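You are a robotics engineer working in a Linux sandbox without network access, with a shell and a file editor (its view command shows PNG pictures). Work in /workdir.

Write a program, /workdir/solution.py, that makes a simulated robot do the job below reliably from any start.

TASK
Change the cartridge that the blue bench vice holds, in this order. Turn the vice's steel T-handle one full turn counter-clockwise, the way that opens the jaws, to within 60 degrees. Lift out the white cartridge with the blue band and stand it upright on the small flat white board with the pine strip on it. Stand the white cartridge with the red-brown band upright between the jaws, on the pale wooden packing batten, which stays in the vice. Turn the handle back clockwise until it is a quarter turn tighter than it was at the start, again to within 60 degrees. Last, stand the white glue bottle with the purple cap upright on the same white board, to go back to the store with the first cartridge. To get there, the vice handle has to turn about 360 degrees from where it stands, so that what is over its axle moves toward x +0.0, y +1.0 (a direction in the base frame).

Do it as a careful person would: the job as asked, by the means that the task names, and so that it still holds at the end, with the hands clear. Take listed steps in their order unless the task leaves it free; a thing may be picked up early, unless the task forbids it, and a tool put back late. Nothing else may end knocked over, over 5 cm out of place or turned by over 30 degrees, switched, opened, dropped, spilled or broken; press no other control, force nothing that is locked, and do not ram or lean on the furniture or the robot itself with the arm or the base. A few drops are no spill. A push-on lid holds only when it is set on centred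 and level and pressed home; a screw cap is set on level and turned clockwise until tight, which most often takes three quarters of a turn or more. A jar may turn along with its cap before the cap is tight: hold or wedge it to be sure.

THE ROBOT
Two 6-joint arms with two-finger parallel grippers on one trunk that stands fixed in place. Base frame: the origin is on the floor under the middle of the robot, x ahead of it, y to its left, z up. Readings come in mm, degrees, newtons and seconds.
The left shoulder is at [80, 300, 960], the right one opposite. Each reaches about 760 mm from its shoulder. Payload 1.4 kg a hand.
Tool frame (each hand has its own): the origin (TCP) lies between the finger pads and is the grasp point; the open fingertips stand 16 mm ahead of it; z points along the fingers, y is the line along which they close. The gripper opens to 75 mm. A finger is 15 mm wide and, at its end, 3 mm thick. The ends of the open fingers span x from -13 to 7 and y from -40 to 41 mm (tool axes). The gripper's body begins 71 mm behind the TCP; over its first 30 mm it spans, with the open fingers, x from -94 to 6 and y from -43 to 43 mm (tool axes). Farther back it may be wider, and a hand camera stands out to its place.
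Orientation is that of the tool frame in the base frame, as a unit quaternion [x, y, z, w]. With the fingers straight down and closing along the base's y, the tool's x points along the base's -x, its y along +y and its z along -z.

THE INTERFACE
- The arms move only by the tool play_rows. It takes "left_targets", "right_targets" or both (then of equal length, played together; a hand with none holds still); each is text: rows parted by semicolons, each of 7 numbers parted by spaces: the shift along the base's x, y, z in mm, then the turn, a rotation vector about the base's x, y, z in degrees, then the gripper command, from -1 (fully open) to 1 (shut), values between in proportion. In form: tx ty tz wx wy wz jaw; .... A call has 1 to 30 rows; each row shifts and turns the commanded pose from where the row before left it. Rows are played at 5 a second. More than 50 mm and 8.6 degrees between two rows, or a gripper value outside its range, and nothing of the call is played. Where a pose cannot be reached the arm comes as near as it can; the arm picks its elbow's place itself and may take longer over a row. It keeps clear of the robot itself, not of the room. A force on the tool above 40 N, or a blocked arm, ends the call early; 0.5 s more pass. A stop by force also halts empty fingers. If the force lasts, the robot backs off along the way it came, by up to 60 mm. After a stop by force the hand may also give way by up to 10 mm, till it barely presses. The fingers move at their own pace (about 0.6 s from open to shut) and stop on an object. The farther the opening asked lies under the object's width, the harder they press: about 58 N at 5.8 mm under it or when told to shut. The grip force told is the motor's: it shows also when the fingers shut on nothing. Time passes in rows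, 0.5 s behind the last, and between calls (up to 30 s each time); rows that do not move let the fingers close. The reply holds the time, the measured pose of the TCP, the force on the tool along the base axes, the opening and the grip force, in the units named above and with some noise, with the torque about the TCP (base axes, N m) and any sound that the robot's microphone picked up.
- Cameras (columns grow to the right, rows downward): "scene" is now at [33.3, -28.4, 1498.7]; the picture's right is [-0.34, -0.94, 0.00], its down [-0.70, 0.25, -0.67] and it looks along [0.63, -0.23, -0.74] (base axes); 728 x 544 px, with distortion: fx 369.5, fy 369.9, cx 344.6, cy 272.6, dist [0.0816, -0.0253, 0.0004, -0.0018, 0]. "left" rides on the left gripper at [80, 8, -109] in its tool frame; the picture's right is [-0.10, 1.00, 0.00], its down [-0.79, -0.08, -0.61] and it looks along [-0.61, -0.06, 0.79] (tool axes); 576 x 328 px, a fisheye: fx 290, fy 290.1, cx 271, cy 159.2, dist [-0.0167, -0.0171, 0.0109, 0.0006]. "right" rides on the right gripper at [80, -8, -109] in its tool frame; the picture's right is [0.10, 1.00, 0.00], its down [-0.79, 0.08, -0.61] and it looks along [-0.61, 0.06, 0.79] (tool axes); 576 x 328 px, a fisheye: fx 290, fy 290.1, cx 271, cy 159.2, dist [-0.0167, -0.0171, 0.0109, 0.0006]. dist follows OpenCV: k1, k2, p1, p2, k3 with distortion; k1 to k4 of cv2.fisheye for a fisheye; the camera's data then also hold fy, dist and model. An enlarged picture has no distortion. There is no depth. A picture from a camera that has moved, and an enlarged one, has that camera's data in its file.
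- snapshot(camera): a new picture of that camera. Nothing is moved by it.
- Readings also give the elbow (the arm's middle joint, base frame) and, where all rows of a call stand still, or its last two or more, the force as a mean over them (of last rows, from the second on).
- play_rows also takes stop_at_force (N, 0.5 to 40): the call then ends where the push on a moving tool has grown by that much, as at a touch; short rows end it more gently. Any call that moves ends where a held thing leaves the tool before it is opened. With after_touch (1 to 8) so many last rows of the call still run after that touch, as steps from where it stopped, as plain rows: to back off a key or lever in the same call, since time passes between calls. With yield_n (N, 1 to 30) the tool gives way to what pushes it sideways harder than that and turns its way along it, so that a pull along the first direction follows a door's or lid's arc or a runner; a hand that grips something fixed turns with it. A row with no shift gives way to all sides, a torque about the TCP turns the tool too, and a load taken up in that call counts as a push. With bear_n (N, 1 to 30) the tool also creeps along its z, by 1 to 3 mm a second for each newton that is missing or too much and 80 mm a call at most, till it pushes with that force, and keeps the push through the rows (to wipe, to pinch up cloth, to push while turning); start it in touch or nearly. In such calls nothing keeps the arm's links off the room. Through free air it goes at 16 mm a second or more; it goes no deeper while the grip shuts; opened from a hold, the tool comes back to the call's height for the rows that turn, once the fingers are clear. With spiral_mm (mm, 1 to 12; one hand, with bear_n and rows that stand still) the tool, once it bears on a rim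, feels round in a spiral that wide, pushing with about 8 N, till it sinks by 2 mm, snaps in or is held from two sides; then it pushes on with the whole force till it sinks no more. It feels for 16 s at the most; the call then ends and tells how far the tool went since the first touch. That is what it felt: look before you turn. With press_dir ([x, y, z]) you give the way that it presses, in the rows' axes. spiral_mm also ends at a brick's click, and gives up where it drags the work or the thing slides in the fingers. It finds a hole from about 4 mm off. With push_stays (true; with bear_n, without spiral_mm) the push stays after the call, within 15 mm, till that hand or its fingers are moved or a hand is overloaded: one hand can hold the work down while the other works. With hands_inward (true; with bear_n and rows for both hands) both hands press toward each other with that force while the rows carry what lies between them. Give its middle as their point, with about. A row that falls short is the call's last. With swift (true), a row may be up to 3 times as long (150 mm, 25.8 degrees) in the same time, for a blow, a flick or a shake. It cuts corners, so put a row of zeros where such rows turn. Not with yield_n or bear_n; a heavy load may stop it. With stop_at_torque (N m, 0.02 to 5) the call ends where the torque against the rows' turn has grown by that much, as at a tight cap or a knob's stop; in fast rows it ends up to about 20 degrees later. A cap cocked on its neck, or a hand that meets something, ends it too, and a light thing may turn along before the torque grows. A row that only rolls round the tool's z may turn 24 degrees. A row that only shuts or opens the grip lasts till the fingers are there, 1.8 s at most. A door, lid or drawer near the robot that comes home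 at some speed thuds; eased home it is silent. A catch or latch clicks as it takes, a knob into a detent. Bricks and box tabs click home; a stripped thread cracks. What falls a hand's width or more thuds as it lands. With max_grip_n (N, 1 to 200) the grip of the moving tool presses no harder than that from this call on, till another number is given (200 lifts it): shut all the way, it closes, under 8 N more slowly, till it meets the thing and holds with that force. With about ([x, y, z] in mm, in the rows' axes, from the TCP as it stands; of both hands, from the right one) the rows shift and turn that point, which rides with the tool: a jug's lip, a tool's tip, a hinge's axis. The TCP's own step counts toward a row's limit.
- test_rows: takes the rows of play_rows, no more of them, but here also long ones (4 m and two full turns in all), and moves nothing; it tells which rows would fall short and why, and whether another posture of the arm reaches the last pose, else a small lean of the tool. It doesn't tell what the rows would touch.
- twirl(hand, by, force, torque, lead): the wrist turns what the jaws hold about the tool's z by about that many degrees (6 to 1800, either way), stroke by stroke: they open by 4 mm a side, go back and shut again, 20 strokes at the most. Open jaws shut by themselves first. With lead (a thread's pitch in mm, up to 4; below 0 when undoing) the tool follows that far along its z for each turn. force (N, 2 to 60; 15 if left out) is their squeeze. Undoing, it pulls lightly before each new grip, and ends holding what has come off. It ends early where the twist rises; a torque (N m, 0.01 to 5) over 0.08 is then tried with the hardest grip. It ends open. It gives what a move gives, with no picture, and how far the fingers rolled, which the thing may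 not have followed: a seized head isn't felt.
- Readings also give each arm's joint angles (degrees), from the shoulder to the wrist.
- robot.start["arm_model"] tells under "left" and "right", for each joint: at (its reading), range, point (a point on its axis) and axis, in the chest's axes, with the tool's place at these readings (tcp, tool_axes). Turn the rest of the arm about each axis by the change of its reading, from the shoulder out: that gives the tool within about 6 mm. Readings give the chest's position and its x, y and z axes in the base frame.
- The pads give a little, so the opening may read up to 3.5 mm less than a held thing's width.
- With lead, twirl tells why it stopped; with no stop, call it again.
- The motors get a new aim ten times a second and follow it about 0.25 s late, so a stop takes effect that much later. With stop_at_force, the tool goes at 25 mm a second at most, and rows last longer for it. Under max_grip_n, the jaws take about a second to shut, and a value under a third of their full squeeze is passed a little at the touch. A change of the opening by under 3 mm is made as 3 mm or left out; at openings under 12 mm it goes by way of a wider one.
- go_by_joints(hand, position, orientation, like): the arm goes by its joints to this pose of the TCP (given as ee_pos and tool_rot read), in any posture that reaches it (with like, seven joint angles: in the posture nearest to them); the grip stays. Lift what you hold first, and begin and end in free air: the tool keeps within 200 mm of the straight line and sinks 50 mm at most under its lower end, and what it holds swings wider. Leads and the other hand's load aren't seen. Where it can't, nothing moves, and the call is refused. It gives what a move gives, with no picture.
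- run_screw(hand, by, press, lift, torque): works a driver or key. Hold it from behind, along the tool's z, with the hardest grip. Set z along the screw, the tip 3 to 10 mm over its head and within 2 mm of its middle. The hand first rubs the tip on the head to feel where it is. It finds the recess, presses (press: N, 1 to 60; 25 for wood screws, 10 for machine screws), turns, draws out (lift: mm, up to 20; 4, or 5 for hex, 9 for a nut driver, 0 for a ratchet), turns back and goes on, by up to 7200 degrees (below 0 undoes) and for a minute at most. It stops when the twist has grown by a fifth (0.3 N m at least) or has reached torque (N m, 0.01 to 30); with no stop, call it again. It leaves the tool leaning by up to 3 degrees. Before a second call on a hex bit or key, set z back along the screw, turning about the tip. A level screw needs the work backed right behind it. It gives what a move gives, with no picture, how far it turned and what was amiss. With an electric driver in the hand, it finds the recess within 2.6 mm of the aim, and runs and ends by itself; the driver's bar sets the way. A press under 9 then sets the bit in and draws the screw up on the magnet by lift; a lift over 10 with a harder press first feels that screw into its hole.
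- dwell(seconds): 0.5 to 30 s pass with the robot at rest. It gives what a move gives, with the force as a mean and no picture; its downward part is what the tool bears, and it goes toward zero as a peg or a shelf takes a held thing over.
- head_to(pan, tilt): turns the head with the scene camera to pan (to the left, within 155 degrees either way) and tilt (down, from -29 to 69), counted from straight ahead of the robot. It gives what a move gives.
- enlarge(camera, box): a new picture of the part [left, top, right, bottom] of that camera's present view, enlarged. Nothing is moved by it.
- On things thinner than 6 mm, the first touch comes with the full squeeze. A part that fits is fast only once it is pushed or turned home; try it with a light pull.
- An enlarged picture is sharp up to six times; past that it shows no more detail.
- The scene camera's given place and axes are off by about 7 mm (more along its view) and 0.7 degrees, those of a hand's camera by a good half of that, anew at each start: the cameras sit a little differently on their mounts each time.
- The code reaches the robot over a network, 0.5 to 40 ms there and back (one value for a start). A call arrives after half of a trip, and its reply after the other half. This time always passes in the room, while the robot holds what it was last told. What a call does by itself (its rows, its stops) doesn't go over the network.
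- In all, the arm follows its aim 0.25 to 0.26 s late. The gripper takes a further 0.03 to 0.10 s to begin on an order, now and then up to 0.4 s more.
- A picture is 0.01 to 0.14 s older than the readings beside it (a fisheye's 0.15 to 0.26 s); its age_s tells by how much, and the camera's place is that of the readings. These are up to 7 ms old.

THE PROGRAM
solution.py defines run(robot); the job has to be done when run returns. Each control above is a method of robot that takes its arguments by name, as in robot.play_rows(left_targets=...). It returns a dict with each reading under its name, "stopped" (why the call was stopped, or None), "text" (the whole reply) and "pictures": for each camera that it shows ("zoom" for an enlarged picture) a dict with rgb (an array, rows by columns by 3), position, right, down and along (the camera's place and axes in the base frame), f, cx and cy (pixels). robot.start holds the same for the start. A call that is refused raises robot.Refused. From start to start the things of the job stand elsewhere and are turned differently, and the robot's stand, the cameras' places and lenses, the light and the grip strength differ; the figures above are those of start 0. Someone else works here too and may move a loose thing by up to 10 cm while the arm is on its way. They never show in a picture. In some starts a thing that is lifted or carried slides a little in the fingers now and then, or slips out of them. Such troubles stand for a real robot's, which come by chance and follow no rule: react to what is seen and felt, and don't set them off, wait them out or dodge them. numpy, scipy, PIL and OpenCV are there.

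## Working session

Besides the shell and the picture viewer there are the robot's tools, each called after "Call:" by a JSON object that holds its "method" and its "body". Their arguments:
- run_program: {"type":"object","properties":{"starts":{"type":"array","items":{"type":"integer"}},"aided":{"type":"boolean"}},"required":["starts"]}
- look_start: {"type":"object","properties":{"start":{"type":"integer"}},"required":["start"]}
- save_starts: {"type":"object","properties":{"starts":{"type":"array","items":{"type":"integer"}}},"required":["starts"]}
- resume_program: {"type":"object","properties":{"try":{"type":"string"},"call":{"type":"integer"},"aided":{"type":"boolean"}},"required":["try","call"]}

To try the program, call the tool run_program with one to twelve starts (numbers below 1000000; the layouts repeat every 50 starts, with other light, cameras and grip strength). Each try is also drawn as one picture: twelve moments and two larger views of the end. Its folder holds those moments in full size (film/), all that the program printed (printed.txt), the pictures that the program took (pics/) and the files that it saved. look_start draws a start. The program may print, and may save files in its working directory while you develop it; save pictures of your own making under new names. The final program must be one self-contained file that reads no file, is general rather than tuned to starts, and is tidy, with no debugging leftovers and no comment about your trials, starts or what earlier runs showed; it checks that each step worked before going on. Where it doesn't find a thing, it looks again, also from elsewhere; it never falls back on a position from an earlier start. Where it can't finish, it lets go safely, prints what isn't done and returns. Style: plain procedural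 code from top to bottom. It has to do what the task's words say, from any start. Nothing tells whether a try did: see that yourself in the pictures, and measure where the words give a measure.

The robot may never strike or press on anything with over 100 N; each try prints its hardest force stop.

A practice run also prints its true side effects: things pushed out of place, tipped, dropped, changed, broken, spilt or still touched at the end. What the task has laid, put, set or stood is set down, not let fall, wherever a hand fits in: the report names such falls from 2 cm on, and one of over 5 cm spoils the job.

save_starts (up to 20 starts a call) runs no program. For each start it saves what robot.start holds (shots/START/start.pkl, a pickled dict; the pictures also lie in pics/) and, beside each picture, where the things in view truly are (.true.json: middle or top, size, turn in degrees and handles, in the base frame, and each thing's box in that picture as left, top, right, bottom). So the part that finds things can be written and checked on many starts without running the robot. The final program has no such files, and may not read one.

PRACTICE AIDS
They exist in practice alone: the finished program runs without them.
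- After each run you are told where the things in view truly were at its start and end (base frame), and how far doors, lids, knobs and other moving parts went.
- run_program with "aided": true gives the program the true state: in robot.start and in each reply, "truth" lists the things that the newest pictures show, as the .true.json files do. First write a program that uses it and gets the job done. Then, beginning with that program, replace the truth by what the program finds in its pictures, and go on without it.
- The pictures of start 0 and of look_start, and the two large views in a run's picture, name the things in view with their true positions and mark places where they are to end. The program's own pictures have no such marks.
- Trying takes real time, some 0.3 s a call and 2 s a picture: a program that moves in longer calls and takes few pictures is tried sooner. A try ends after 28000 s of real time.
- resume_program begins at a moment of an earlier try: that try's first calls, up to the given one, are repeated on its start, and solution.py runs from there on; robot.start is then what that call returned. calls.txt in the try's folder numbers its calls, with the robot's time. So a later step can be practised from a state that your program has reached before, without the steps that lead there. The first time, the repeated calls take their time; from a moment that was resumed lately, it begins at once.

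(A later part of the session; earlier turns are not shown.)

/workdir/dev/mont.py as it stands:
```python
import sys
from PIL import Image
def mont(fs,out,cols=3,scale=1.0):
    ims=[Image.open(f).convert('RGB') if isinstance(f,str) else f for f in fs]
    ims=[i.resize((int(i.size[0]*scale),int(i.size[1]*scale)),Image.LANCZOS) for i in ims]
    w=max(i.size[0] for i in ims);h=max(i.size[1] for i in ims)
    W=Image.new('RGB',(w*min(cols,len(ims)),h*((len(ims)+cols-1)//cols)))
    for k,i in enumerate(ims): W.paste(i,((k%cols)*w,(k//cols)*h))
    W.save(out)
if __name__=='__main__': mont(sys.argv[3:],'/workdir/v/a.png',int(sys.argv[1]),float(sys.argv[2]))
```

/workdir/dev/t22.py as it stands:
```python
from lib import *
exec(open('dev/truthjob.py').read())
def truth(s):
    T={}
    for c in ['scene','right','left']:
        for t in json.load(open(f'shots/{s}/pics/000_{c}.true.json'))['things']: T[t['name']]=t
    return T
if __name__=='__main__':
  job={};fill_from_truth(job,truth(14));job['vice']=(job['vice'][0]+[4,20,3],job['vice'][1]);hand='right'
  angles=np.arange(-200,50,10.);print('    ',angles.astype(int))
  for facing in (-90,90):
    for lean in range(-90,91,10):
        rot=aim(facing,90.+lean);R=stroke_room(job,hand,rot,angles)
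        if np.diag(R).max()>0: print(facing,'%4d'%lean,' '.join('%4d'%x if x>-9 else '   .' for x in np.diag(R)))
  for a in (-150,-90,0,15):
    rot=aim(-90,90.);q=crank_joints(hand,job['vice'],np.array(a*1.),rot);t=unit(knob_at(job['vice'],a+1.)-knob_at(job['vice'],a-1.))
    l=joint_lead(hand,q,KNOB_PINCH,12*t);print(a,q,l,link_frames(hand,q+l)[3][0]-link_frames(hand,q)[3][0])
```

```bash
cd /workdir; cat parts/60_fit.py parts/62_models.py parts/64_look.py
```

```text
# ---------------------------------------------------------------- fitting outlines to pictures
# A model is a list of convex solids, each (corners, colour). Its outline is moved till it lies on edges of the
# picture that have the expected change of colour. A solid whose colour is None only hides what lies behind it.

WHITE, STEEL, BLACK, PINE, GREY = (200, 200, 200), (130, 128, 125), (30, 30, 32), (190, 150, 95), (130, 125, 118)
VICE_BLUE, BAND_BLUE, BAND_RED, PURPLE = (60, 74, 100), (30, 105, 165), (160, 62, 32), (95, 50, 140)


def project(picture, points):
    (x, y, z), k = np.moveaxis((points - picture["position"]) @ picture["axes"], -1, 0), picture["dist"]
    if picture.get("model") == "fisheye":
        off_axis = np.sqrt(x * x + y * y + 1e-9)
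        angle = np.arctan2(off_axis, z)
        t2 = angle * angle
        scale = angle * (1 + t2 * (k[0] + t2 * (k[1] + t2 * (k[2] + t2 * k[3])))) / off_axis
        a, b = x * scale, y * scale
    else:
        a, b = x / np.maximum(z, 1), y / np.maximum(z, 1)
        r2 = np.minimum(a * a + b * b, 2.5)
        scale = 1 + r2 * (k[0] + r2 * (k[1] + r2 * k[4])) + 2 * k[2] * b + 2 * k[3] * a
        a, b = a * scale + k[3] * r2, b * scale + k[2] * r2
    return np.stack([picture["f"] * a + picture["cx"], picture.get("fy", picture["f"]) * b + picture["cy"]], -1)


def on_level(picture, pixel, height):
    """The point at a height that a picture shows at a pixel."""
    lens = np.array([[picture["f"], 0, picture["cx"]], [0, picture.get("fy", picture["f"]), picture["cy"]], [0, 0, 1.0]])
    undistort = cv2.fisheye.undistortPoints if picture.get("model") == "fisheye" else cv2.undistortPoints
    ray = picture["axes"] @ np.append(undistort(np.array([[pixel]], float), lens, picture["dist"]), 1)
    return picture["position"] + ray * (height - picture["position"][2]) / min(ray[2], -0.01)


def tones(rgb):
    """Brightness, blue against red and green against both, on scales that a colour cast only shifts."""
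    r, g, b = np.moveaxis(np.log(np.asarray(rgb, np.float32) + 14), -1, 0)
    return np.stack([0.2 * (r + g + b), b - r, 1.5 * g - 0.75 * (r + b)], -1)


def slab(low, high, bevel=0.0):
    signs = np.indices((2, 2, 2)).reshape(3, -1).T * 2 - 1
    middle, half = np.add(high, low) / 2, np.subtract(high, low) / 2
    return np.vstack([middle + signs * (half - cut) for cut in (bevel * (1 - np.eye(3)) if bevel else [0.0])])


def lathe(*profile):
    """Corners of a round solid about the z axis from pairs of height and radius."""
    around = turn(2, np.arange(0.0, 360.0, 22.5))[:, :, 0]
    return np.vstack([radius * around + height * UP for height, radius in profile])


def hiding(model):
    return [(corners, None) for corners, _ in model]


def placed(model, origin, rot=np.eye(3)):
    return [(origin + corners @ rot.T, colour) for corners, colour in model]


def first_hit(eye, points, solids):
    """Number of the solid that the ray from the eye through each point meets first, or -1."""
    rays, depths = unit(points - eye), np.full((len(solids) + 1, len(points)), 1e5)
    for number, (corners, _) in enumerate(solids):
        look = unit(corners.mean(0) - eye)
        near = rays @ look > (unit(corners - eye) @ look).min()
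        if near.any():
            planes = ConvexHull(corners).equations
            slope = planes[:, :3] @ rays[near].T + 1e-9
            depth = -(planes[:, :3] @ eye + planes[:, 3])[:, None] / slope
            enters, leaves = np.where(slope < 0, depth, 0).max(0), np.where(slope > 0, depth, np.inf).min(0)
            depths[number + 1, near] = np.where(enters < leaves, enters, 1e5)
    return depths.argmin(0) - 1


def outline(picture, model, scenery, count):
    """Points on the model's visible outline, as weights of its corners, with their normals in the picture and
    the change of tones to be expected there (zero where any change will do)."""
    eye, corners = picture["position"], np.vstack([solid[0] for solid in model])
    pieces, first = [], 0
    for number, (own, colour) in enumerate(model):
        look = unit(own.mean(0) - eye)
        across = unit(np.cross(look, [0.3, 0.5, 0.8]))
        flat = (own - eye) @ np.array([across, np.cross(look, across)]).T / np.maximum((own - eye) @ look, 5)[:, None]
        rim = first + cv2.convexHull(np.float32(1000 * flat), returnPoints=False).ravel()
        pieces += [(a, b, number) for a, b in zip(rim, np.roll(rim, -1)) if colour]
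        first += len(own)
    a, b, owner = np.array(pieces).T
    ends = np.cumsum(np.linalg.norm(np.cross(unit(corners[a] - eye), unit(corners[b] - eye)), axis=1))
    at = np.interp((np.arange(4 * count) + 0.5) / (4 * count) * ends[-1], np.append(0, ends), np.arange(len(ends) + 1))
    a, b, owner, share = a[at.astype(int)], b[at.astype(int)], owner[at.astype(int)], (at % 1)[:, None]
    points = (1 - share) * corners[a] + share * corners[b]
    outward = unit(np.cross(corners[b] - corners[a], points - eye))
    pixels, solids = project(picture, points), model + scenery
    inside, outside = first_hit(eye, points - 0.7 * outward, solids), first_hit(eye, points + 1.5 * outward, solids)
    colours = [colour for _, colour in solids] + [GREY]
    known, shades = np.array([colour is not None for colour in colours]), tones([colour or GREY for colour in colours])
    expected = shades[inside] - shades[outside]
    seen = (inside == owner) & known[outside] & (expected.any(1) | (outside >= len(model)))
    seen &= np.all((pixels > 3) & (pixels < np.array(picture["rgb"].shape[1::-1]) - 4), 1)
    keep = np.flatnonzero(seen)[np.linspace(0, seen.sum() - 1, min(seen.sum(), count)).astype(int)]
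    index = np.arange(len(corners))
    weights = (1 - share[keep]) * (index == a[keep, None]) + share[keep] * (index == b[keep, None])
    normals = unit(project(picture, points + outward) - pixels)
    expected = unit(expected) * (np.linalg.norm(expected, axis=1, keepdims=True) > 0.2)
    return weights, normals[keep], expected[keep]


def edge_match(image, blur, pixels, normals, expected):
    """How well the image of tones fits the outline at pixels (point, place, 2), from about -1 to 1."""
    nx, ny = np.float32(normals.T[..., None])
    signed = strength = texture = 0
    for tone, wanted in zip(cv2.split(cv2.GaussianBlur(image, (0, 0), blur)), np.float32(expected.T[..., None])):
        gx, gy = (cv2.remap(cv2.Sobel(tone, cv2.CV_32F, *order, scale=blur / 8), np.float32(pixels), None, cv2.INTER_LINEAR)
                  for order in ((1, 0), (0, 1)))
        across = gx * nx + gy * ny
        signed, strength, texture = signed - across * wanted, strength + across ** 2, texture + (gy * nx - gx * ny) ** 2
    unsigned = np.sqrt(strength) * np.float32(np.where(expected.any(1), 0.25, 1))[:, None]
    match = np.maximum(signed, unsigned) - 0.7 * np.sqrt(texture)
    return match / (np.abs(match) + 0.035)


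def fit(picture, build, start, spread, scenery=(), blurs=(5.0, 2.5, 1.2)):
    """The parameters near start for which the model build(parameters) matches best, and how well (0 to 1).

    The scenery is solids that stay where they are."""
    rng, image = np.random.default_rng(3), tones(picture["rgb"])
    start, spread = np.array(start, float), np.array(spread, float)
    herd, best, quality = rng.normal(size=(4000, len(start))), np.zeros(len(start)), 0.0
    for blur in blurs:
        weights, normals, expected = outline(picture, build(start + best * spread), list(scenery), int(300 / blur ** 0.5))
        if len(weights) < 20:
            return start, 0.0
        pixels = np.array([project(picture, weights @ np.vstack([solid[0] for solid in build(start + step * spread)]))
                           for step in best + np.vstack([0 * best, 0.05 * np.eye(len(best))])])
        cell, centre = 0.5 * blur, best
        motion = np.float32((pixels[1:] - pixels[0]) / 0.05 / cell).reshape(len(best), -1)
        reach = int(np.clip(np.percentile(np.abs((herd[:300] - centre) @ motion), 98) + 4, 8, 30))
        window = cell * (np.indices((2 * reach + 1,) * 2).reshape(2, -1).T - reach)
        table = edge_match(image, blur, pixels[0][:, None] + window, normals, expected)
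        for _ in range(7):
            cells = np.clip(np.float32(herd - centre) @ motion + reach + 0.5, 0, 2 * reach).astype(np.int32)
            match = table.take(cells[:, ::2] * (2 * reach + 1) + cells[:, 1::2] + len(window) * np.arange(len(table))).mean(1)
            order = np.argsort(0.003 * np.sum(herd ** 2, 1) - match)
            elite, quality = herd[order[:60]], match[order[0]]
            best, (one, two, three) = elite[0], elite[rng.integers(len(elite), size=(3, 1200))]
            herd = np.vstack([elite, one + rng.uniform(0.1, 0.8, (len(one), 1)) * (two - three)
                              + rng.normal(size=one.shape) * 0.2 * (elite.std(0) + 0.03 * blur)])
    return start + best * spread, float(quality)

# ---------------------------------------------------------------- what the things look like

def vice_model(angle):
    """The vice in its own frame, with the handle at an angle; the last four solids are the handle's bar and knobs."""
    along_screw, along_bar = turn(1, 90.0).T, turn(0, -angle).T
    bar, knob = lathe((13, 5.5), (77.5, 5.5)), lathe((77.5, 5.5), (80.5, 10.5), (85, 10.5), (90.5, 5))
    handle = [(lathe((-12.5, 15), (12.5, 15)) @ along_screw, STEEL), (lathe((12.5, 7), (132.5, 7)) @ along_screw, BLACK)]
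    handle += [((corners * [1, 1, side]) @ along_bar, STEEL) for side in (1, -1) for corners in (bar, knob)]
    jaw = [(slab((-53.5, -89.5, 760), (-32.5, 89.5, 860), 3), VICE_BLUE), (slab((-32.5, -90, 793), (-23, 90, 860)), PINE)]
    jaw += [(lathe((-104, 7.5), (-53.5, 7.5)) @ along_screw + [0, 65.5 * side, 785.5], STEEL) for side in (1, -1)]
    fixed = [(slab((24.5, -89.5, 790), (38.5, 89.5, 860)), VICE_BLUE), (slab((-22, -130, 793), (23, 130, BATTEN_TOP)), PINE),
             (slab((-115.5, -84.5, 755.5), (-97.5, 84.5, 805.5), 3), VICE_BLUE)]
    return fixed + placed(jaw + placed(handle, HUB), np.array([-SCREW_LEAD * angle / 360, 0, 0]))


def board_model():
    return [(slab((-100, -150, BENCH_TOP), (100, 150, BOARD_TOP)), WHITE),
            (slab((-22, -110, BOARD_TOP), (22, 110, BOARD_TOP + 18)), PINE)]


def thing_model(name):
    """A loose thing with its foot at the origin; the bottle's long side lies along x."""
    if name == "bottle":
        ring = lathe((0, 1))
        body = [np.sign(ring) * np.abs(ring) ** 0.6 * [a, b, 0] + z * UP
                for z, a, b in ((0, 30.5, 19), (4.5, 32.5, 20.5), (95, 32.5, 20.5), (108, 25, 16.5))]
        return [(np.vstack(body + [lathe((131, 12))]), WHITE), (lathe((131.5, 14.5), (147, 14.5)), PURPLE),
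                (lathe((147, 7.5), (175, 3)), PURPLE)]
    band = BAND_BLUE if name == "blue" else BAND_RED
    return [(lathe((0, 24.3), (146.5, 24.3)), WHITE), (lathe((146.5, 24.3), (204.2, 24.3)), band),
            (lathe((204.2, 24.3), (215, 24.3), (221.2, 8)), WHITE), (lathe((221.2, 7.8), (235, 7.8)), WHITE)]


def finger_model(width):
    """The fingers in the tool frame."""
    tip, middle, root = slab((-8, 0.3, 16), (5, 2.2, 16)), slab((-28, 0.3, -15), (6, 8.6, -15)), slab((-63, 0.3, -52), (6.5, 24.5, -52))
    return [((np.vstack(sections) + [0, width / 2, 0]) * [1, side, 1], BLACK)
            for side in (1, -1) for sections in ((tip, middle), (middle, root))]


def palm_model(front):
    return [(slab((-94, -80, -100), (14, 80, front)), None)]


def arm_model(hand, q):
    """The arm up to the gripper's body, as solids that hide things."""
    centres, radii, links = arm_balls(hand, q, 0.0)
    groups = [links == 0, links == 1, links == 2]
    groups += [np.isin(np.arange(len(links)), [k for k, ball in enumerate(ARM_BALLS) if ball[0] == 3 and side * ball[1] > 0])
               for side in (1, -1)]
    ball = slab((-1, -1, -1), (1, 1, 1), 0.6)
    return [((centres[0, group, None] + radii[group, None, None] * ball).reshape(-1, 3), None) for group in groups]

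# ---------------------------------------------------------------- looking
# Places are kept as the scene camera sees them. A hand's camera tells how its own readings differ from that:
# an error is the shift (mm) and the turn (degrees) by which things seem displaced to the hand.

HEAD = np.array([30.0, 0.0, 1495.0])
GOOD_FIT, FAIR_FIT, POOR_FIT = 0.42, 0.34, 0.2
CLOSE_BLURS, HAND_BLURS = (8.0, 4.0, 2.0, 1.2), (6.0, 3.0, 1.5, 1.0)
# The band or cap that marks each thing: its colour in a picture and its height over the foot.
MARKS = {"blue": ((26, 52, 76), 175.0), "red": ((86, 35, 17), 175.0), "bottle": ((60, 37, 69), 145.0)}
STRIPE_HEIGHT = 79.0


def picture_in(reply, camera, shift):
    picture = dict(reply["pictures"][camera])
    picture["axes"] = np.array([picture["right"], picture["down"], picture["along"]]).T
    picture["position"] = picture["position"] + shift
    picture["dist"] = np.array(picture.get("dist", np.zeros(5)))
    return picture


def face(job, point):
    ray = point - HEAD
    act(job, "head_to", pan=float(heading(ray)), tilt=float(min(np.degrees(np.arctan2(-ray[2], np.hypot(*ray[:2]))), 68)))


def overviews(job):
    """Wide pictures of the work place: first straight at it, then from farther round to either side."""
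    for pan in (0.0, 35.0, -35.0):
        face(job, turn(2, pan) @ job["middle"])
        yield picture_in(act(job, "snapshot", camera="scene"), "scene", job["mount"]["scene"])


def views_by_hand(job):
    """Pictures of the work place from each hand in turn, held high; their places are set right by the board, if that is known."""
    for hand in SIDE:
        lookout = np.array([heading(job["middle"] - arm_base(hand)), -20.0, 80.0, 85.0, 0.0, 0.0])
        job["jaw"][hand] = FULL_OPENING
        travel(job, hand, lookout, [WORK_SPACE])
        picture, tcp = hand_picture(job, hand), pose(job, hand)[0]
        seen = "board" in job and see_by_hand(job, hand, "board", lambda _: placed(board_model(), *job["board"]), np.zeros(6), 1.0)
        if seen:
            back = spin(-seen[0][3:])
            picture.update(position=back @ (picture["position"] - tcp) + tcp - seen[0][:3], axes=back @ picture["axes"])
        travel(job, hand, PARKED[hand], [WORK_SPACE])
        yield picture


def hand_picture(job, hand):
    return picture_in(act(job, "snapshot", camera=hand), hand, pose(job, hand)[1] @ job["mount"][hand])


def close_up(job, point, half_width):
    face(job, point)
    lens = job["robot"].start["pictures"]["scene"]
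    half = min(half_width / np.linalg.norm(point - HEAD) * lens["f"], 300) * np.array([1, 0.75])
    box = [int(x) for side in (-1, 1) for x in (lens["cx"], lens["cy"]) + side * half]
    return picture_in(act(job, "enlarge", camera="scene", box=box), "zoom", job["mount"]["scene"])


def known_things(job, without):
    solids = [(slab(*STAND), BLACK)]
    if "vice" in job:
        solids += placed([(slab((45, -350, 800), (700, 700, 825)), PINE)], *job["vice"])
        solids += [] if without == "vice" else placed(vice_model(job["handle"]), *job["vice"])
    if "board" in job and without != "board":
        solids += placed(board_model(), *job["board"])
    for name, foot in job["foot"].items():
        solids += [] if name == without else placed(thing_model(name), foot, turn(2, job["bottle yaw"]))
    return solids


def own_hand(job, hand):
    return placed(hiding(finger_model(opening(job, hand))) + palm_model(-62), *pose(job, hand))


def scenery(job, without):
    """What the scene camera sees around a thing."""
    return known_things(job, without) + [solid for hand in SIDE for solid in arm_model(hand, joints(job, hand))]


def best_fit(picture, build, seeds, spread, around, blurs):
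    return max((fit(picture, build, seed, spread, around, blurs) for seed in seeds), key=lambda result: result[1])


def frame_at(p):
    return np.array([p[0], p[1], 0.0]), turn(2, p[2])


def has_colour(rgb, colour, strength):
    """Which pixels have a colour's hue, with at least a share of its strength."""
    wanted = tones(colour)[1:]
    along, across = np.moveaxis(tones(rgb)[..., 1:] @ unit(np.array([wanted, wanted[::-1] * [1, -1]])).T, -1, 0)
    return (along > strength * np.linalg.norm(wanted)) & (np.abs(across) < 0.21)


def shows_mark(picture, name, model, around):
    """Whether the picture has a thing's band or cap where the fitted model shows it."""
    corners = model[1][0]
    points = np.vstack([corners.mean(0) + share * (corners - corners.mean(0)) for share in (0.3, 0.5, 0.7)])
    columns, rows = np.round(project(picture, points)).astype(int).T
    seen = (first_hit(picture["position"], points, model + around) == 1) & (columns >= 0) & (rows >= 0)
    seen &= (rows < picture["rgb"].shape[0]) & (columns < picture["rgb"].shape[1])
    return seen.sum() > 5 and has_colour(picture["rgb"][rows[seen], columns[seen]], MARKS[name][0], 0.45).mean() > 0.4


def likely_feet(job, picture, name):
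    """Places within reach where patches of a thing's colour would have it stand, the largest patch first."""
    colour, height = MARKS[name]
    patches = cv2.morphologyEx(np.uint8(has_colour(cv2.GaussianBlur(picture["rgb"], (3, 3), 0.6), colour, 0.7)),
                               cv2.MORPH_CLOSE, np.ones((3, 3)))
    _, _, stats, centres = cv2.connectedComponentsWithStats(patches)
    feet = []
    for area, centre in sorted(zip(stats[1:, cv2.CC_STAT_AREA], centres[1:]), key=lambda patch: -patch[0])[:30]:
        batten, board, bench = (on_level(picture, centre, level + height) - height * UP
                                for level in (BATTEN_TOP, BOARD_TOP, BENCH_TOP))
        if "vice" not in job or lies_within(job["vice"], batten, (30, 130)):
            foot = batten
        else:
            foot = board if "board" in job and lies_within(job["board"], board, (100, 150)) else bench
        if area >= 8 and foot[0] > 100 and np.hypot(*foot[:2]) < 1000 and all(np.linalg.norm(foot - f) > 30 for f in feet):
            feet.append(foot)
    return feet[:5]


def stands_at(job, name, foot, picture=None):
    """Looks for a thing near a place, in the given picture or a new close one, and notes where it stands if it is there."""
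    picture, around = picture or close_up(job, foot + 110 * UP, 190), scenery(job, name)

    def build(p):
        return placed(thing_model(name), foot + [p[0], p[1], 0], turn(2, p[2]))

    seeds = [(0, 0, yaw) for yaw in ((0, 45, 90, 135) if name == "bottle" else (0,))]
    p, quality = best_fit(picture, build, seeds, (10, 10, 15), around, CLOSE_BLURS)
    note('stands', name, foot, p, quality, shows_mark(picture, name, build(p), around)) #DEBUG
    if quality < FAIR_FIT or not shows_mark(picture, name, build(p), around):
        return False
    job["foot"][name] = foot + [p[0], p[1], 0]
    if name == "bottle":
        job["bottle yaw"] = p[2]
    return True


def see_thing(job, name):
    """Finds a standing thing: first where it was last, then anywhere, then with the hands' cameras; tells whether it did."""
    last = job["foot"].pop(name, None)
    if last is not None and stands_at(job, name, last):
        return True
    if any(stands_at(job, name, foot) for picture in overviews(job) for foot in likely_feet(job, picture, name)):
        return True
    return any(stands_at(job, name, foot) or "board" in job and stands_at(job, name, foot, picture)
               for picture in views_by_hand(job) for foot in likely_feet(job, picture, name))


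def find_vice(job):
    """Finds the vice round the cartridge that it holds, and the scene camera's true height by it."""
    if not see_thing(job, "blue"):
        raise Trouble("the vice with the blue-band cartridge isn't in sight")
    foot = job["foot"]["blue"]
    picture, around = close_up(job, foot - 70 * unit(foot * [1, 1, 0]), 280), hiding(scenery(job, "vice"))

    def build(p):
        return placed(vice_model(0.0)[:-4], p[:3], turn(2, p[3]))

    seeds = [(foot[0], foot[1], 0, heading(foot) + yaw) for yaw in range(-80, 81, 20)]
    p = best_fit(picture, build, seeds, (16, 16, 7, 8), around, CLOSE_BLURS[:3])[0]
    p, quality = fit(picture, build, p, (6, 6, 7, 2), around, CLOSE_BLURS)
    note('vice', p, quality) #DEBUG
    if quality < GOOD_FIT:
        raise Trouble("the vice can't be made out")
    job["mount"]["scene"] = job["mount"]["scene"] - p[2] * UP
    job["vice"], job["handle"] = frame_at(p[[0, 1, 3]]), 0.0
    job["middle"] = job["vice"][0] + job["vice"][1] @ [100, 200, 900]


def shows_handle(job, picture, near, doubt):
    """Notes the handle's angle if a picture shows it; of its two like ends, the one nearer to the given angle counts."""
    (origin, rot), around = job["vice"], known_things(job, "vice")
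    body = placed(vice_model(near)[:-4], origin, rot)
    shift = fit(picture, lambda p: placed(body, p), (0, 0, 0), [doubt] * 3, around, CLOSE_BLURS[1:])[0]
    seeds = [(*shift, near + angle) for angle in range(-90, 90, 15)]
    p, quality = best_fit(picture, lambda p: placed(vice_model(p[3])[-4:], origin + p[:3], rot), seeds, [doubt / 2] * 3 + [6],
                          around + placed(body, shift), (2.5, 1.2))
    note('handle', near, p, quality) #DEBUG
    if quality > FAIR_FIT:
        job["handle"] = near + wrap(p[3] - near, 180)
    return quality > FAIR_FIT


def see_handle(job):
    """Reads how far the handle is turned: roughly by the travel of the jaw since the first look, then finely by its bar."""
    (origin, rot), near = job["vice"], job["handle"]
    picture = close_up(job, origin + rot @ [-110, 0, 790], 200)
    p, quality = fit(picture, lambda p: placed(vice_model(p[3])[:-4], origin + p[:3], rot), (0, 0, 0, near), (3, 3, 3, 250),
                     known_things(job, "vice"), (*CLOSE_BLURS[1:], 0.8))
    if quality > FAIR_FIT:
        by_jaw = p[3] - job.setdefault("jaw bias", p[3] - near)
        note('jaw', near, by_jaw, quality) #DEBUG
        near = by_jaw + np.clip(near - by_jaw, -30, 30)
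    seen = shows_handle(job, picture, near, 3.0) or any(shows_handle(job, view, near, 10.0) for view in views_by_hand(job))
    if not seen and ("handle at first" not in job or abs(near - job["handle"]) > 60):
        raise Trouble("the vice's handle isn't in sight")
    job.setdefault("handle at first", job["handle"])


def board_lies_at(job, guess):
    picture = close_up(job, np.array([guess[0], guess[1], BOARD_TOP]), 260)
    p, quality = fit(picture, lambda p: placed(board_model(), *frame_at(p)), guess, (10, 10, 3), scenery(job, "board"), CLOSE_BLURS)
    note('board', guess, p, quality) #DEBUG
    if quality >= GOOD_FIT:
        facing = heading(job["vice"][1][:, 0])
        job["board"] = frame_at((p[0], p[1], facing + wrap(p[2] - facing, 180)))
    return quality >= GOOD_FIT


def see_board(job):
    """Finds the board, first where it was last, then anywhere on the bench near the vice; tells whether it did."""
    if "board" in job and board_lies_at(job, (*job["board"][0][:2], heading(job["board"][1][:, 0]))):
        return True
    origin, rot = job["vice"]
    for picture in overviews(job):
        for yaws in ((0,), (-35, 35, 90)):
            seeds = [(*(origin + rot @ [190, along, 0])[:2], heading(rot[:, 0]) + yaw)
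                     for along in range(-80, 400, 100) for yaw in yaws]
            guess = best_fit(picture, lambda p: placed(board_model(), *frame_at(p)), seeds, (40, 40, 10),
                             scenery(job, "board"), (4.0, 2.0, 1.0))[0]
            if board_lies_at(job, guess):
                return True
    return False


def board_has_moved(job):
    """Looks at the board past the arm; tells whether it now lies elsewhere."""
    before = job["board"]
    see_board(job)
    moved = np.abs(before[0] - job["board"][0] + 100 * (before[1] - job["board"][1]).T).max() > 10
    if not moved:
        job["board"] = before
    return moved


def survey(job):
    if not see_board(job):
        raise Trouble("the white board isn't in sight")
    for name in LOOSE:
        see_thing(job, name)


def see_mount(job, hand):
    """How far the hand's camera sits from its given place, in the tool frame, by where it shows the fingers."""
    picture, (tcp, rot) = picture_in(job["reading"], hand, np.zeros(3)), pose(job, hand)
    fingers = finger_model(opening(job, hand))
    p, quality = fit(picture, lambda p: placed(fingers, tcp + rot @ p, rot), (0, 0, 0), (3, 3, 3),
                     placed(palm_model(-47), tcp, rot), (4.0, 2.0, 1.0))
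    return -p if quality > FAIR_FIT else np.zeros(3)


def see_by_hand(job, hand, name, build, error, doubt):
    """Fits the model build(angle) for a small angle along with the hand's error, as far from the given one as doubt allows.

    Returns the error and the angle, or None where the picture doesn't show the thing.
    A white thing's outline may be faint against the room behind it, so its coloured mark decides."""
    picture, tcp = hand_picture(job, hand), pose(job, hand)[0]

    def displaced(model, p):
        return placed(placed(model, p[:3] - tcp), tcp, spin(p[3:6]))

    def whole(p):
        return displaced(build(p[6]), p)

    around = own_hand(job, hand) + displaced(known_things(job, name), error)
    p, quality = fit(picture, whole, (*error, 0), (*doubt * np.repeat([11, 3], 3), 5), around, HAND_BLURS)
    note('hand', hand, name, p, quality, name in MARKS and shows_mark(picture, name, whole(p), around)) #DEBUG
    seen = quality > POOR_FIT and shows_mark(picture, name, whole(p), around) if name in MARKS else quality > FAIR_FIT
    return (p[:6], p[6]) if seen else None


def see_slide(job, hand, name, hold, pitch):
    """The hold of a cartridge, set right by how far the hand's camera shows it slid in the fingers."""
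    picture, (tcp, rot) = hand_picture(job, hand), pose(job, hand)
    upright, grip = rot @ aim(0.0, pitch).T, CARTRIDGE["grip"]
    hanging = placed(thing_model(name), -grip * UP)

    def build(p):
        return placed(placed(hanging, p[:3], spin([p[3], p[4], 0])), tcp + rot @ CARTRIDGE["pinch"], upright)

    seeds = [(ahead, 0, up, 0, 0) for ahead, up in ((0, 0), (-14, -7), (14, -7), (0, -22))]
    p, quality = best_fit(picture, build, seeds, (6, 1.5, 7, 1.5, 2), own_hand(job, hand), HAND_BLURS)
    note('slide', name, p, quality) #DEBUG
    if quality < GOOD_FIT:
        return hold
    return CARTRIDGE["pinch"] + hold[1].T @ (p[:3] * [1, 0, 1] - grip * UP), hold[1]


def see_sag(job, hand, hold, pitch):
    """The hold of the bottle, set right by how far the hand's camera shows its label's purple stripe sunk in the fingers."""
    picture, (tcp, rot) = hand_picture(job, hand), pose(job, hand)
    across, sunk = np.meshgrid(np.linspace(-0.55, 0.55, 50) * opening(job, hand), np.arange(-15.0, 45.0))
    points = np.stack([np.full_like(sunk, -15), across, STRIPE_HEIGHT - BOTTLE["grip"] - sunk], -1)
    pixels = project(picture, tcp + (BOTTLE["pinch"] + points @ aim(0.0, pitch)) @ rot.T)
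    colours = cv2.remap(cv2.GaussianBlur(picture["rgb"], (0, 0), 1), np.float32(pixels), None, cv2.INTER_LINEAR)
    stripe = sunk[has_colour(colours, MARKS["bottle"][0], 0.6)]
    note('sag', len(stripe), np.median(stripe) if len(stripe) else 0) #DEBUG
    if len(stripe) < 10 or np.median(stripe) < 11:
        return hold
    return BOTTLE["pinch"] - (BOTTLE["grip"] + np.median(stripe)) * hold[1].T @ UP, hold[1]


def see_held(job, hand, name, foot, yaw):
    """Notes how far a hand's readings put a held thing's foot from where the scene camera shows it.

    Returns the line of sight, along which that stays in doubt, as a step of 1 mm up; None if the thing isn't seen."""
    offset, across = job["offset"][hand], opening(job, hand) > 58
    picture = close_up(job, foot - offset + 40 * UP, 200)
    around = known_things(job, name) + placed(arm_model(hand, joints(job, hand)) + own_hand(job, hand), -offset)
    model = placed(thing_model(name), np.zeros(3), turn(2, yaw + 90 * across))
    likely, spread = (*offset, 0, 0), (8, 8, 6, 2, 2)
    p, quality = fit(picture, lambda p: placed(model, foot - p[:3], spin([p[3], p[4], 0])), likely, spread, around, CLOSE_BLURS)
    note('held', hand, name, offset, p, quality) #DEBUG
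    if quality < GOOD_FIT or np.linalg.norm((p - likely) / spread) > 4.2:
        return None
    job["offset"][hand], sight = p[:3], picture["position"] - foot
    return sight / sight[2]
```

```bash
cd /workdir; cat parts/70_handle.py; cat dev/dbg.py; awk '$1>=240' runs/026_start67/notes.txt | tail -50 | cut -c1-260
```

```text
# ---------------------------------------------------------------- the handle
# The fingers pinch one knob from both sides of the bar's plane, so that it turns in them like a crank pin.

KNOB_PINCH = np.array([-7.0, 0.0, -4.0])
KNOB_OPENING, KNOB_BACK_OFF = 50.0, 65.0
ANGLE_STEP, MOST_CRANK_FORCE = 5.0, 24.0
AXIAL_PUSHES = (0.0, 3.0, 6.0)  # N along the screw, to send the soft joints past the robot's own stand


def crank_joints(hand, frame, angles, rot, back_off=0.0):
    return solve_joints(hand, knob_at(frame, angles) - rot @ (KNOB_PINCH + back_off * UP), rot)


def crank_force(frame, angles, force, axial):
    return force * unit(knob_at(frame, angles + 1) - knob_at(frame, angles - 1)) + axial * frame[1][:, 0]


def sent_room(hand, q, force):
    """Room from the robot's own body and the joints' ends in the pose to which the arm is sent to exert a force."""
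    led = q + joint_lead(hand, q, KNOB_PINCH, force)
    return np.minimum(clearance(hand, led, [], 22.0), 25 + 2.5 * joint_room(led))


def stroke_room(job, hand, rot, angles):
    """Least room that the hand has on a stroke from each of the knob angles to each later one."""
    offset, force = job["handle error"][hand][:3], np.sign(angles[1] - angles[0]) * (job["crank force"] + 3)
    vice = (job["vice"][0] + offset, job["vice"][1])
    hub, screw = vice[0] + vice[1] @ HUB, vice[1][:, 0]
    blockers = obstacles(job, hand, ("handle",), offset) + [("rod", hub - 4 * screw, hub + 4 * screw, 17.0),
                                                            ("rod", hub, hub + 100 * screw, 8.0),
                                                            ("rod", hub, knob_at(vice, angles + 180)[:, None], 10.0)]
    q, away = crank_joints(hand, vice, angles, rot), crank_joints(hand, vice, angles, rot, KNOB_BACK_OFF)
    sent = np.max([sent_room(hand, q, crank_force(vice, angles, force, axial)) for axial in AXIAL_PUSHES], 0)
    turning = np.min([clearance(hand, q, blockers, 22.0), 2.5 * joint_room(q), sent + 4], 0)
    leaving = np.min([clearance(hand, q, blockers, KNOB_OPENING) + 4, clearance(hand, away, blockers, KNOB_OPENING),
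                      4 * joint_room(away) + 6], 0)
    later = np.triu(np.ones((len(angles), len(angles)), bool))
    return np.minimum(np.minimum.accumulate(np.where(later, turning, np.inf), 1), np.minimum.outer(leaving, leaving))


def plan_stroke(job, remaining, shunned):
    """Hand, lean, orientation, start and end angle of the first of the roomiest strokes that make up the remaining turn.

    Shunned are hands and leans that have just failed."""
    sign, half_turn = np.sign(remaining), int(180 / ANGLE_STEP)
    count = max(int(round(abs(remaining) / ANGLE_STEP)), 1)
    first = sign * (sign * job["handle"] % ANGLE_STEP - 180)
    angles = first + sign * np.arange(0, 360, ANGLE_STEP)
    phase = int(round(sign * (job["handle"] - first) / ANGLE_STEP))
    stances = [(hand, lean, aim(heading(job["vice"][1][:, 0]) + facing, 90.0 + lean))
               for hand in SIDE for facing in (-90, 90) for lean in range(-72, 73, 8)]
    stances = [stance for stance in stances if joint_room(crank_joints(stance[0], job["vice"], angles, stance[2])).max() > 4]
    rooms = np.array([stroke_room(job, hand, rot, angles) for hand, _, rot in stances]).reshape(-1, len(angles), len(angles))
    costs = np.where(rooms > -2, 60 + 0.6 * np.maximum(28 - rooms, 0) ** 2, np.inf)
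    costs += np.reshape([0.4 * abs(lean) + 100 * ((hand, lean) in shunned) for hand, lean, _ in stances], (-1, 1, 1))
    cheapest = costs.min(0, initial=np.inf)
    to_go, best = np.zeros(count + 1), None
    for done in range(count - 1, -1, -1):
        to_go[done], best = min((cheapest[a, b] + to_go[done + b - a], (a, b))
                                for a in range((phase + done) % half_turn, len(angles), half_turn)
                                for b in range(a + 1, min(len(angles), a + count - done + 1)))
    if np.isinf(to_go[0]):
        raise Trouble("no hand can follow the handle round")
    return *stances[costs[:, best[0], best[1]].argmin()], angles[best[0]], angles[best[1]]


def crank(job, hand, start, end):
    """Carries the pinched knob round from one angle toward another, with as much force as that takes."""
    sign = np.sign(end - start)
    tcp, rot = pose(job, hand)
    frame = (job["vice"][0] + tcp + rot @ KNOB_PINCH - knob_at(job["vice"], start), job["vice"][1])

    def send(begin, goal, force):
        leg = crank_joints(hand, frame, np.linspace(begin, goal, 8), rot)
        forces = [crank_force(frame, goal, sign * force, axial) for axial in AXIAL_PUSHES]
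        roomy = max(forces, key=lambda pushed: min(sent_room(hand, leg[-1], pushed)[0], 18))
        return "out of reach" if np.isnan(leg).any() else follow(job, hand, [leg], (14.0, 3.0), roomy)

    job["push"][hand] = (KNOB_PINCH, np.zeros(3))
    sent, now, force, enough, stalls, stopped = start, start, 0.8 * job["crank force"], [], 0, None
    while sign * (end - now) > 4 and stalls < 2 and not stopped:
        goal = now + sign * min(24.0 if enough else 12.0, abs(end - now))
        stopped = send(sent, goal, force)
        if opening(job, hand) < 8:
            stopped = "the knob has slipped out"
            break
        tcp, held = pose(job, hand)
        arm = (tcp + held @ KNOB_PINCH - frame[0]) @ frame[1] - HUB
        reached = goal + wrap(np.degrees(np.arctan2(arm[1], arm[2])) - goal)
        most = min(np.median(enough) + 14, MOST_CRANK_FORCE) if enough else MOST_CRANK_FORCE
        if sign * (reached - now) > 8:
            enough.append(force)
        stalls = stalls + 1 if sign * (reached - now) < 3 and force >= most else 0
        lead = joint_lead(hand, joints(job, hand), KNOB_PINCH, crank_force(frame, goal, 1.0, 0.0))
        mm_per_newton = 1000 * np.radians(lead) @ (lead * JOINT_SPRING)
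        force = np.clip(force + 0.8 * sign * np.radians(goal - reached) * KNOB_RADIUS / mm_per_newton, 0, most)
        job["handle"] += reached - now
        sent, now = goal, reached
        note('   crank',round(goal),round(reached,1),'f',round(force,1),'r',round(np.hypot(arm[1],arm[2]),1),'u',round(arm[0],1),job["push"][hand][1]@frame[1][:,0]) #DEBUG
    if stopped:
        job["push"][hand] = (KNOB_PINCH, np.zeros(3))
    else:
        send(sent, now, 0.0)
    job["crank force"] = np.median(enough) if enough else job["crank force"]
    return not stopped and not stalls


def pinch_pose(job, angle, rot, error, back_off):
    """The pose by a hand's readings in which it pinches a knob, or stands back from that."""
    knob = knob_at(job["vice"], angle) - SCREW_LEAD * job["handle"] / 360 * job["vice"][1][:, 0]
    rot = spin(error[3:]) @ rot
    return knob + error[:3] - rot @ (KNOB_PINCH + back_off * UP), rot


def stroke(job, hand, rot, start, end):
    """Pinches the knob at one angle and cranks it to another; tells whether that went smoothly."""
    error, thought, smooth = job["handle error"][hand], job["handle"], False
    job["jaw"][hand], job["offset"][hand] = KNOB_OPENING, error[:3]
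    ready = pinch_pose(job, start, rot, error, KNOB_BACK_OFF)
    if joint_room(solve_joints(hand, *ready)) < 0:
        ready = pinch_pose(job, start, rot, error * [1, 1, 1, 0, 0, 0], KNOB_BACK_OFF)
    travel(job, hand, solve_joints(hand, *ready), obstacles(job, hand, offset=error[:3]))
    settle_at(job, hand, *ready, 5.0)
    seen = see_by_hand(job, hand, "vice", lambda angle: placed(vice_model(thought + angle), *job["vice"]), error, 1.0)
    if seen is None:
        return False
    error, correction = seen[0], np.clip(seen[1], -8, 8)
    job["handle error"][hand], job["offset"][hand] = error, error[:3]
    job["handle"], start = thought + correction, start + correction
    move_to(job, hand, *pinch_pose(job, start, rot, error, 0.7 * KNOB_BACK_OFF))
    if not move_to(job, hand, *pinch_pose(job, start, rot, error, 0.0)):
        settle_at(job, hand, *pinch_pose(job, start, rot, error, 0.0), 3.0)
        if 14 < set_jaws(job, hand, 0.0) < 24:
            note('  pinched', opening(job, hand), joints(job, hand)) #DEBUG
            smooth = crank(job, hand, start, end + correction * (abs(end - start) < 15))
        set_jaws(job, hand, KNOB_OPENING)
    tcp, rot = pose(job, hand)
    move_to(job, hand, tcp - KNOB_BACK_OFF * rot[:, 2], rot, force=np.zeros(3))
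    return smooth


def turn_handle(job, by):
    """Turns the handle till it is seen at an angle from its start, counted the way that opens the jaws."""
    target, busy, shunned = job["handle at first"] + by, None, []
    for _ in range(40):
        before = job["handle"]
        there = abs(target - before) < (20 if len(shunned) < 2 else 45)
        if there and busy is None:
            return
        if len(shunned) > 4:
            break
        if not there:
            hand, lean, rot, start, end = plan_stroke(job, target - before, shunned)
            if busy not in (None, hand):
                park(job, busy)
            busy = hand
            note('stroke', hand, lean, start, end, before) #DEBUG
            if stroke(job, hand, rot, start, end):
                shunned = []
                continue
        park(job, busy)
        busy = None
        see_handle(job)
        if not there:
            shunned = shunned + [(hand, lean)] if abs(job["handle"] - before) < 15 else []
    raise Trouble("the handle doesn't get to its angle")

import pickle,time
LOG=[];NOTES=[]
np.set_printoptions(precision=1,suppress=True,linewidth=200)
def fmt(x):
    if isinstance(x,(float,np.floating)): return '%.2f'%x
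    if isinstance(x,tuple) and len(x) and all(isinstance(y,(int,float,np.floating)) for y in x): return str(np.array(x,float))
    return str(x)
def note(*a):
    NOTES.append((len(LOG),a))
    with open('notes.txt','a') as f: f.write('%d '%len(LOG)+' '.join(fmt(x) for x in a)+'\n')
_act=act
def act(job,control,**k):
    r=_act(job,control,**k)
    state={a:(dict(b) if isinstance(b,dict) else b) for a,b in job.items() if a not in('robot','reading')}
    LOG.append((control,k,{a:b for a,b in r.items() if a!='pictures'},None,state))
    if r.get('stopped'): note('STOP',r['stopped'])
    if r.get('sound') or 'thud' in r.get('text',''): note('SOUND',[l for l in r['text'].split('\n') if 'sound' in l.lower() or 'thud' in l])
    return r
_run=run
def run(robot):
    t0=time.process_time()
    try: _run(robot)
    finally:
        note('cpu',time.process_time()-t0);pickle.dump(LOG,open('log.pkl','wb'));pickle.dump(NOTES,open('notes.pkl','wb'))
       [-0. ,  1. , -0. ],
       [-1. , -0. , -0.3]])) [ 667.1 -128.5  930.6]
       [-0. ,  1. ,  0. ],
       [-1. ,  0. , -0.3]])) [502.3 -75.1 890.7]
240 stands bottle [712.3 131.2 860. ] [0.3 0.4 0.6] 0.58 True
240 bottle {'merit': np.float64(28.91700093358263), 'hand': 'left', 'pitch': 28.0, 'yaw': np.float64(-6.371157874633779), 'slope': 28, 'spot': (-1, 120)}
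243 hand left bottle [ 25.1 -20.7 -10.8   1.8   2.1  -1.5   3.6] 0.44 True
248 board [ 726.3 -127.     0.7] [ 726.6 -127.5    0.7] 0.73
250 stands blue [ 665.5 -128.2  877. ] [0.1 0.  4. ] 0.61 True
252 stands red [ 518.6 -191.7  823. ] [ 0.3  0.  16.5] 0.67 True
254 stands bottle [698.2 142.4 860. ] [ 14.4 -11.  178.8] 0.60 True
254 bottle {'merit': np.float64(23.779463065721902), 'hand': 'left', 'pitch': 28.0, 'yaw': np.float64(-6.989826415720142), 'slope': 28, 'spot': (-1, 120)}
259 hand left bottle [ 12.5  -9.9 -10.3   1.6   1.7  -1.    5.1] 0.40 True
261 hand left bottle [ 16.1 -10.   -6.    0.2   0.9  -1.   -1.7] 0.32 True
264   gripped 38.10 [-16.8  60.6  45.1  13.7   8.5  -4.4] -6.99 178.82
266    lifted [ 1.1 -0.8  2.2]
266  carry bottle [659.1  -8.4 877. ] -27.36 29 1
268    off [-1.1  1.2 -4.5]
269 sag 47 -11.00
269 hover bottle left (array([60.7, -0.4, 37.3]), array([[-0.5,  0. ,  0.9],
       [ 0. ,  1. ,  0. ],
       [-0.9,  0. , -0.5]])) [674.  -17.2 911.5]
271 held left bottle [ 16.1 -10.   -6. ] [ 11.1 -12.4   1.3   2.1  -1.7] 0.56
273 board [ 726.6 -127.5    0.7] [ 726.3 -127.1    0.7] 0.66
278    off [ 4.1 -2.  13.6]
278    lifted [0. 0. 0.]
278  carry bottle [659.1  -8.4 877. ] -27.73 29 1
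278 cpu 56.60
```

```bash
cd /workdir; python3 dev/calls.py runs/026_start67 left 262 280; cat runs/026_start67/printed.txt | tail -20; cat dev/calls.py
```

```text
262 445.6 n5 [ 56.6  -8.1 -21.5  -1.3  -0.8  -0. ] | [726.2 117.7 929.8] F [-4.4  1.7 -0.1] q [17.3 60.7 44.4 13.9 99.2  4.2] w 74.5 0.1  []
263 446.7 n3 [-0.3  3.2 -4.1 -0.4  0.4  0.1] | [726.  119.8 925.8] F [-11.3   3.8  -0.7] q [16.9 60.7 45.1 13.4 98.6  4.4] w 74.5 0.2  []
264 448.2 n3 [0. 0. 0. 0. 0. 0.] | [725.6 121.8 925.2] F [-2.4  0.1  0.1] q [16.8 60.6 45.1 13.7 98.5  4.4] w 38.1 55.9  []
265 450.8 n10 [10.2 -2.5 74.  -1.7 -6.   0.2] | [727.9 121.3 951.7] F [-1.8  0.5 -3.6] q [16.7 62.4 35.6 21.6 98.3  4.5] w 38.1 56.0  []
266 452.3 n5 [-2.1  0.4  6.7  0.1 -0.1  0.2] | [726.6 121.1 962.4] F [ 2.5 -0.5 -2.2] q [16.8 61.9 34.2 23.2 98.5  4.5] w 38.1 55.7  []
267 455.1 n11 [ -55.2 -140.4   27.     0.9   -0.4  -20.5] | [673.6 -15.2 999.6] F [ 3.3 -1.9 -1.4] q [27.3 63.7 23.1 31.1 90.4 -0.3] w 38.1 55.5  []
268 456.8 n6 [ -0.6  -2.1 -12.9   0.6   1.1  -0.4] | [671.8 -15.9 982.7] F [-6.8  3.7 -4. ] q [27.4 63.8 25.6 30.2 90.  -0.4] w 38.1 56.0  []
269 snapshot
270 head_to
271 enlarge
272 head_to
273 enlarge
274 461.3 n6 [-5.  -2.6  9.9 -0.2 -0.2  0.1] | [667.1 -20.2 984.3] F [ 7.7 -3.8 -3.3] q [27.9 66.2 19.7 34.6 90.4 -0.3] w 38.1 55.7  []
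275 462.9 n5 [ 0.   0.9  8.6 -0.5 -0.9  0.2] | [666.9 -19.7 989.4] F [-5.9  3.  -6. ] q [27.9 62.8 26.  30.7 90.3 -0.3] w 38.1 55.5  []
276 464.0 n5 [ 0.2  0.5  4.2 -0.3 -0.2  0.1] | [ 668.8  -20.2 1023.1] F [-6.2  2.5 -2.4] q [27.9 64.1 17.9 34.2 90.5 -0.1] w 38.1 55.9  []
277 465.9 n6 [  0.2   0.1 -23.6   1.    1.9   0. ] | [665.3 -18.5 991.6] F [-3.9  1.8 -4.6] q [27.9 61.1 28.8 29.4 90.5 -0.1] w 38.1 56.1  []
278 467.0 n5 [ 1.5 -0.5  2.4 -0.1 -0.2  0. ] | [ 669.9  -20.4 1008. ] F [-4.8  3.4 -0.9] q [27.8 65.7 17.2 34.6 90.5 -0.1] w 38.1 55.5  []
    ~~~~~^^^^^^^^^^^^^^^^^^^^^^^^^
  File "solution.py", line 1446, in carry
    if not follow(job, hand, legs, CALM) and bring(job, hand, hold, feet[-1] + job["offset"][hand], yaw, 5.0):
           ~~~~~~^^^^^^^^^^^^^^^^^^^^^^^
  File "solution.py", line 299, in follow
    rows.append(rows_along(*link_frames(hand, led)[3], speed))
                ~~~~~~~~~~^^^^^^^^^^^^^^^^^^^^^^^^^^^^^^^^^^^
  File "solution.py", line 276, in rows_along
    steps = np.hstack([np.diff(tcps, axis=0), spin_between(rots[:-1], rots[1:])])
                                              ~~~~~~~~~~~~^^^^^^^^^^^^^^^^^^^^^
  File "solution.py", line 51, in spin_between
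    return Rotation.from_matrix(b @ np.swapaxes(a, -1, -2)).as_rotvec(degrees=True)
           ~~~~~~~~~~~~~~~~~~~~^^^^^^^^^^^^^^^^^^^^^^^^^^^^
  File "scipy/spatial/transform/_rotation.pyx", line 1159, in scipy.spatial.transform._rotation.Rotation.from_matrix
    u, s, vh = gufunc(a, signature=signature)
               ~~~~~~^^^^^^^^^^^^^^^^^^^^^^^^
    raise LinAlgError("SVD did not converge")
numpy.linalg.LinAlgError: SVD did not converge
import pickle,sys,numpy as np
np.set_printoptions(precision=1,suppress=True,linewidth=220)
run,hand,a,b=sys.argv[1],sys.argv[2],int(sys.argv[3]),int(sys.argv[4])
L=pickle.load(open(run+'/log.pkl','rb'))
for i in range(a-1,b):
    c,k,r,_,st=L[i]
    if c!='play_rows': print(i+1,c);continue
    rows=np.array([[float(x) for x in t.split()] for t in list(k.values())[0].split(';')])
    print(i+1,'%.1f'%r['time_s'],'n%d'%len(rows),rows[:,:6].sum(0),'|',np.array(r[hand+'_ee_pos']),'F',np.array(r[hand+'_ft_force']),'q',np.array(r[hand+'_joint angles'])[[0,1,3,4,5,6]],'w',r[hand+'_gripper_width'],r[hand+'_grasp_force'],(r['stopped'] or '')[:60],[l for l in r['text'].split('\n') if 'heard' in l])Traceback (most recent call last):
  File "/workdir/dev/calls.py", line 6, in <module>
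    c,k,r,_,st=L[i]
               ~^^^
IndexError: list index out of range
```

```bash
cd /workdir; cat dev/t6.py; cat dev/lib.py | head -60
```

```text
from t22 import *
import time
def note(*a): pass
def plan(job):
    out='';worst=99
    for name in ('blue','blue','red','bottle'):
        if in_place(job,name): continue
        o=best_option(job,name)[1]
        if o is None: return out+' | FAIL '+name,-99
        h=o['hand'];feet=goal_feet(job,name,o['spot'])
        pl=plan_carry(job,h,name,planned_hold(name,o['pitch']),np.r_[lift_feet(job['foot'][name])[-1],o['yaw']],[feet])
        if pl is None: return out+' | NOROUTE '+name,-99
        out+=f" | {name} {o['merit']:3.0f} {h[0]} p{o['pitch']:2.0f} y{o['yaw']:4.0f},{pl[1]:4.0f} s{o['spot']} n{len(pl[3])}"
        job['foot'][name]=feet[0];worst=min(worst,o['merit'])
    return out,worst
def job_of(s,shift=(0,0,0)):
    job={'offset':{h:np.zeros(3) for h in SIDE}};fill_from_truth(job,truth(s));shift=np.array(shift,float)
    for k in ('vice','board'): job[k]=(job[k][0]+shift,job[k][1])
    job['foot']={n:f+shift for n,f in job['foot'].items()}
    return job
if __name__=='__main__':
  for s in eval(sys.argv[1]):
    for shift in eval(sys.argv[2]):
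        job=job_of(s,(*shift,0));t0=time.time();v,b=job['vice'],job['board']
        head=f"{s:2d} v{v[0][:2].round()} yaw{heading(v[1][:,0]):3.0f} b{((b[0]-v[0])@v[1])[:2].round()}"
        print(head,plan(job)[0],'%.1f'%(time.time()-t0),flush=True)
import sys,json,pickle,glob,os
from PIL import Image
sys.path.insert(0,'/workdir/dev')
from mont import mont
for f in sorted(glob.glob('/workdir/parts/[1-8]*.py')): exec(compile(open(f).read(),f,'exec'))
np.set_printoptions(precision=1,suppress=True,linewidth=180)
def load(f):
    p=json.load(open(f.replace('.png','.json')))
    for k in ('position','right','down','along','dist'):
        if k in p: p[k]=np.array(p[k])
    p['axes']=np.array([p['right'],p['down'],p['along']]).T
    if p.get('dist') is None or not len(p['dist']): p['dist']=np.zeros(5)
    p['rgb']=np.array(Image.open(f).convert('RGB'));return p
def up(rgb,s): return cv2.resize(rgb,None,fx=s,fy=s,interpolation=cv2.INTER_CUBIC)
def jac(hand,q):
    T,R=link_frames(hand,q)[3];J=np.zeros((6,6))
    for i in range(6):
        d=np.zeros(6);d[i]=0.01;T2,R2=link_frames(hand,q+d)[3]
        J[:3,i]=(T2-T)/np.radians(.01)/1000;J[3:,i]=spin_between(R,R2)/.01
    return J

def overlay(pic,model,scenery=(),s=2,n=500):
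    im=up(pic['rgb'],s);w,nr,ex=outline(pic,model,list(scenery),n)
    px=(project(pic,w@np.vstack([m[0] for m in model]))+.5)*s-.5
    for p,e in zip(px,ex): cv2.circle(im,tuple(np.round(p*8).astype(int)),7,(255,255,0) if e.any() else (0,255,255),-1,cv2.LINE_AA,3)
    return im
def text(im,t):
    cv2.putText(im,t,(4,18),0,.55,(0,0,0),3);cv2.putText(im,t,(4,18),0,.55,(255,255,255),1);return Image.fromarray(im)
def note(*a): print(*a)
```

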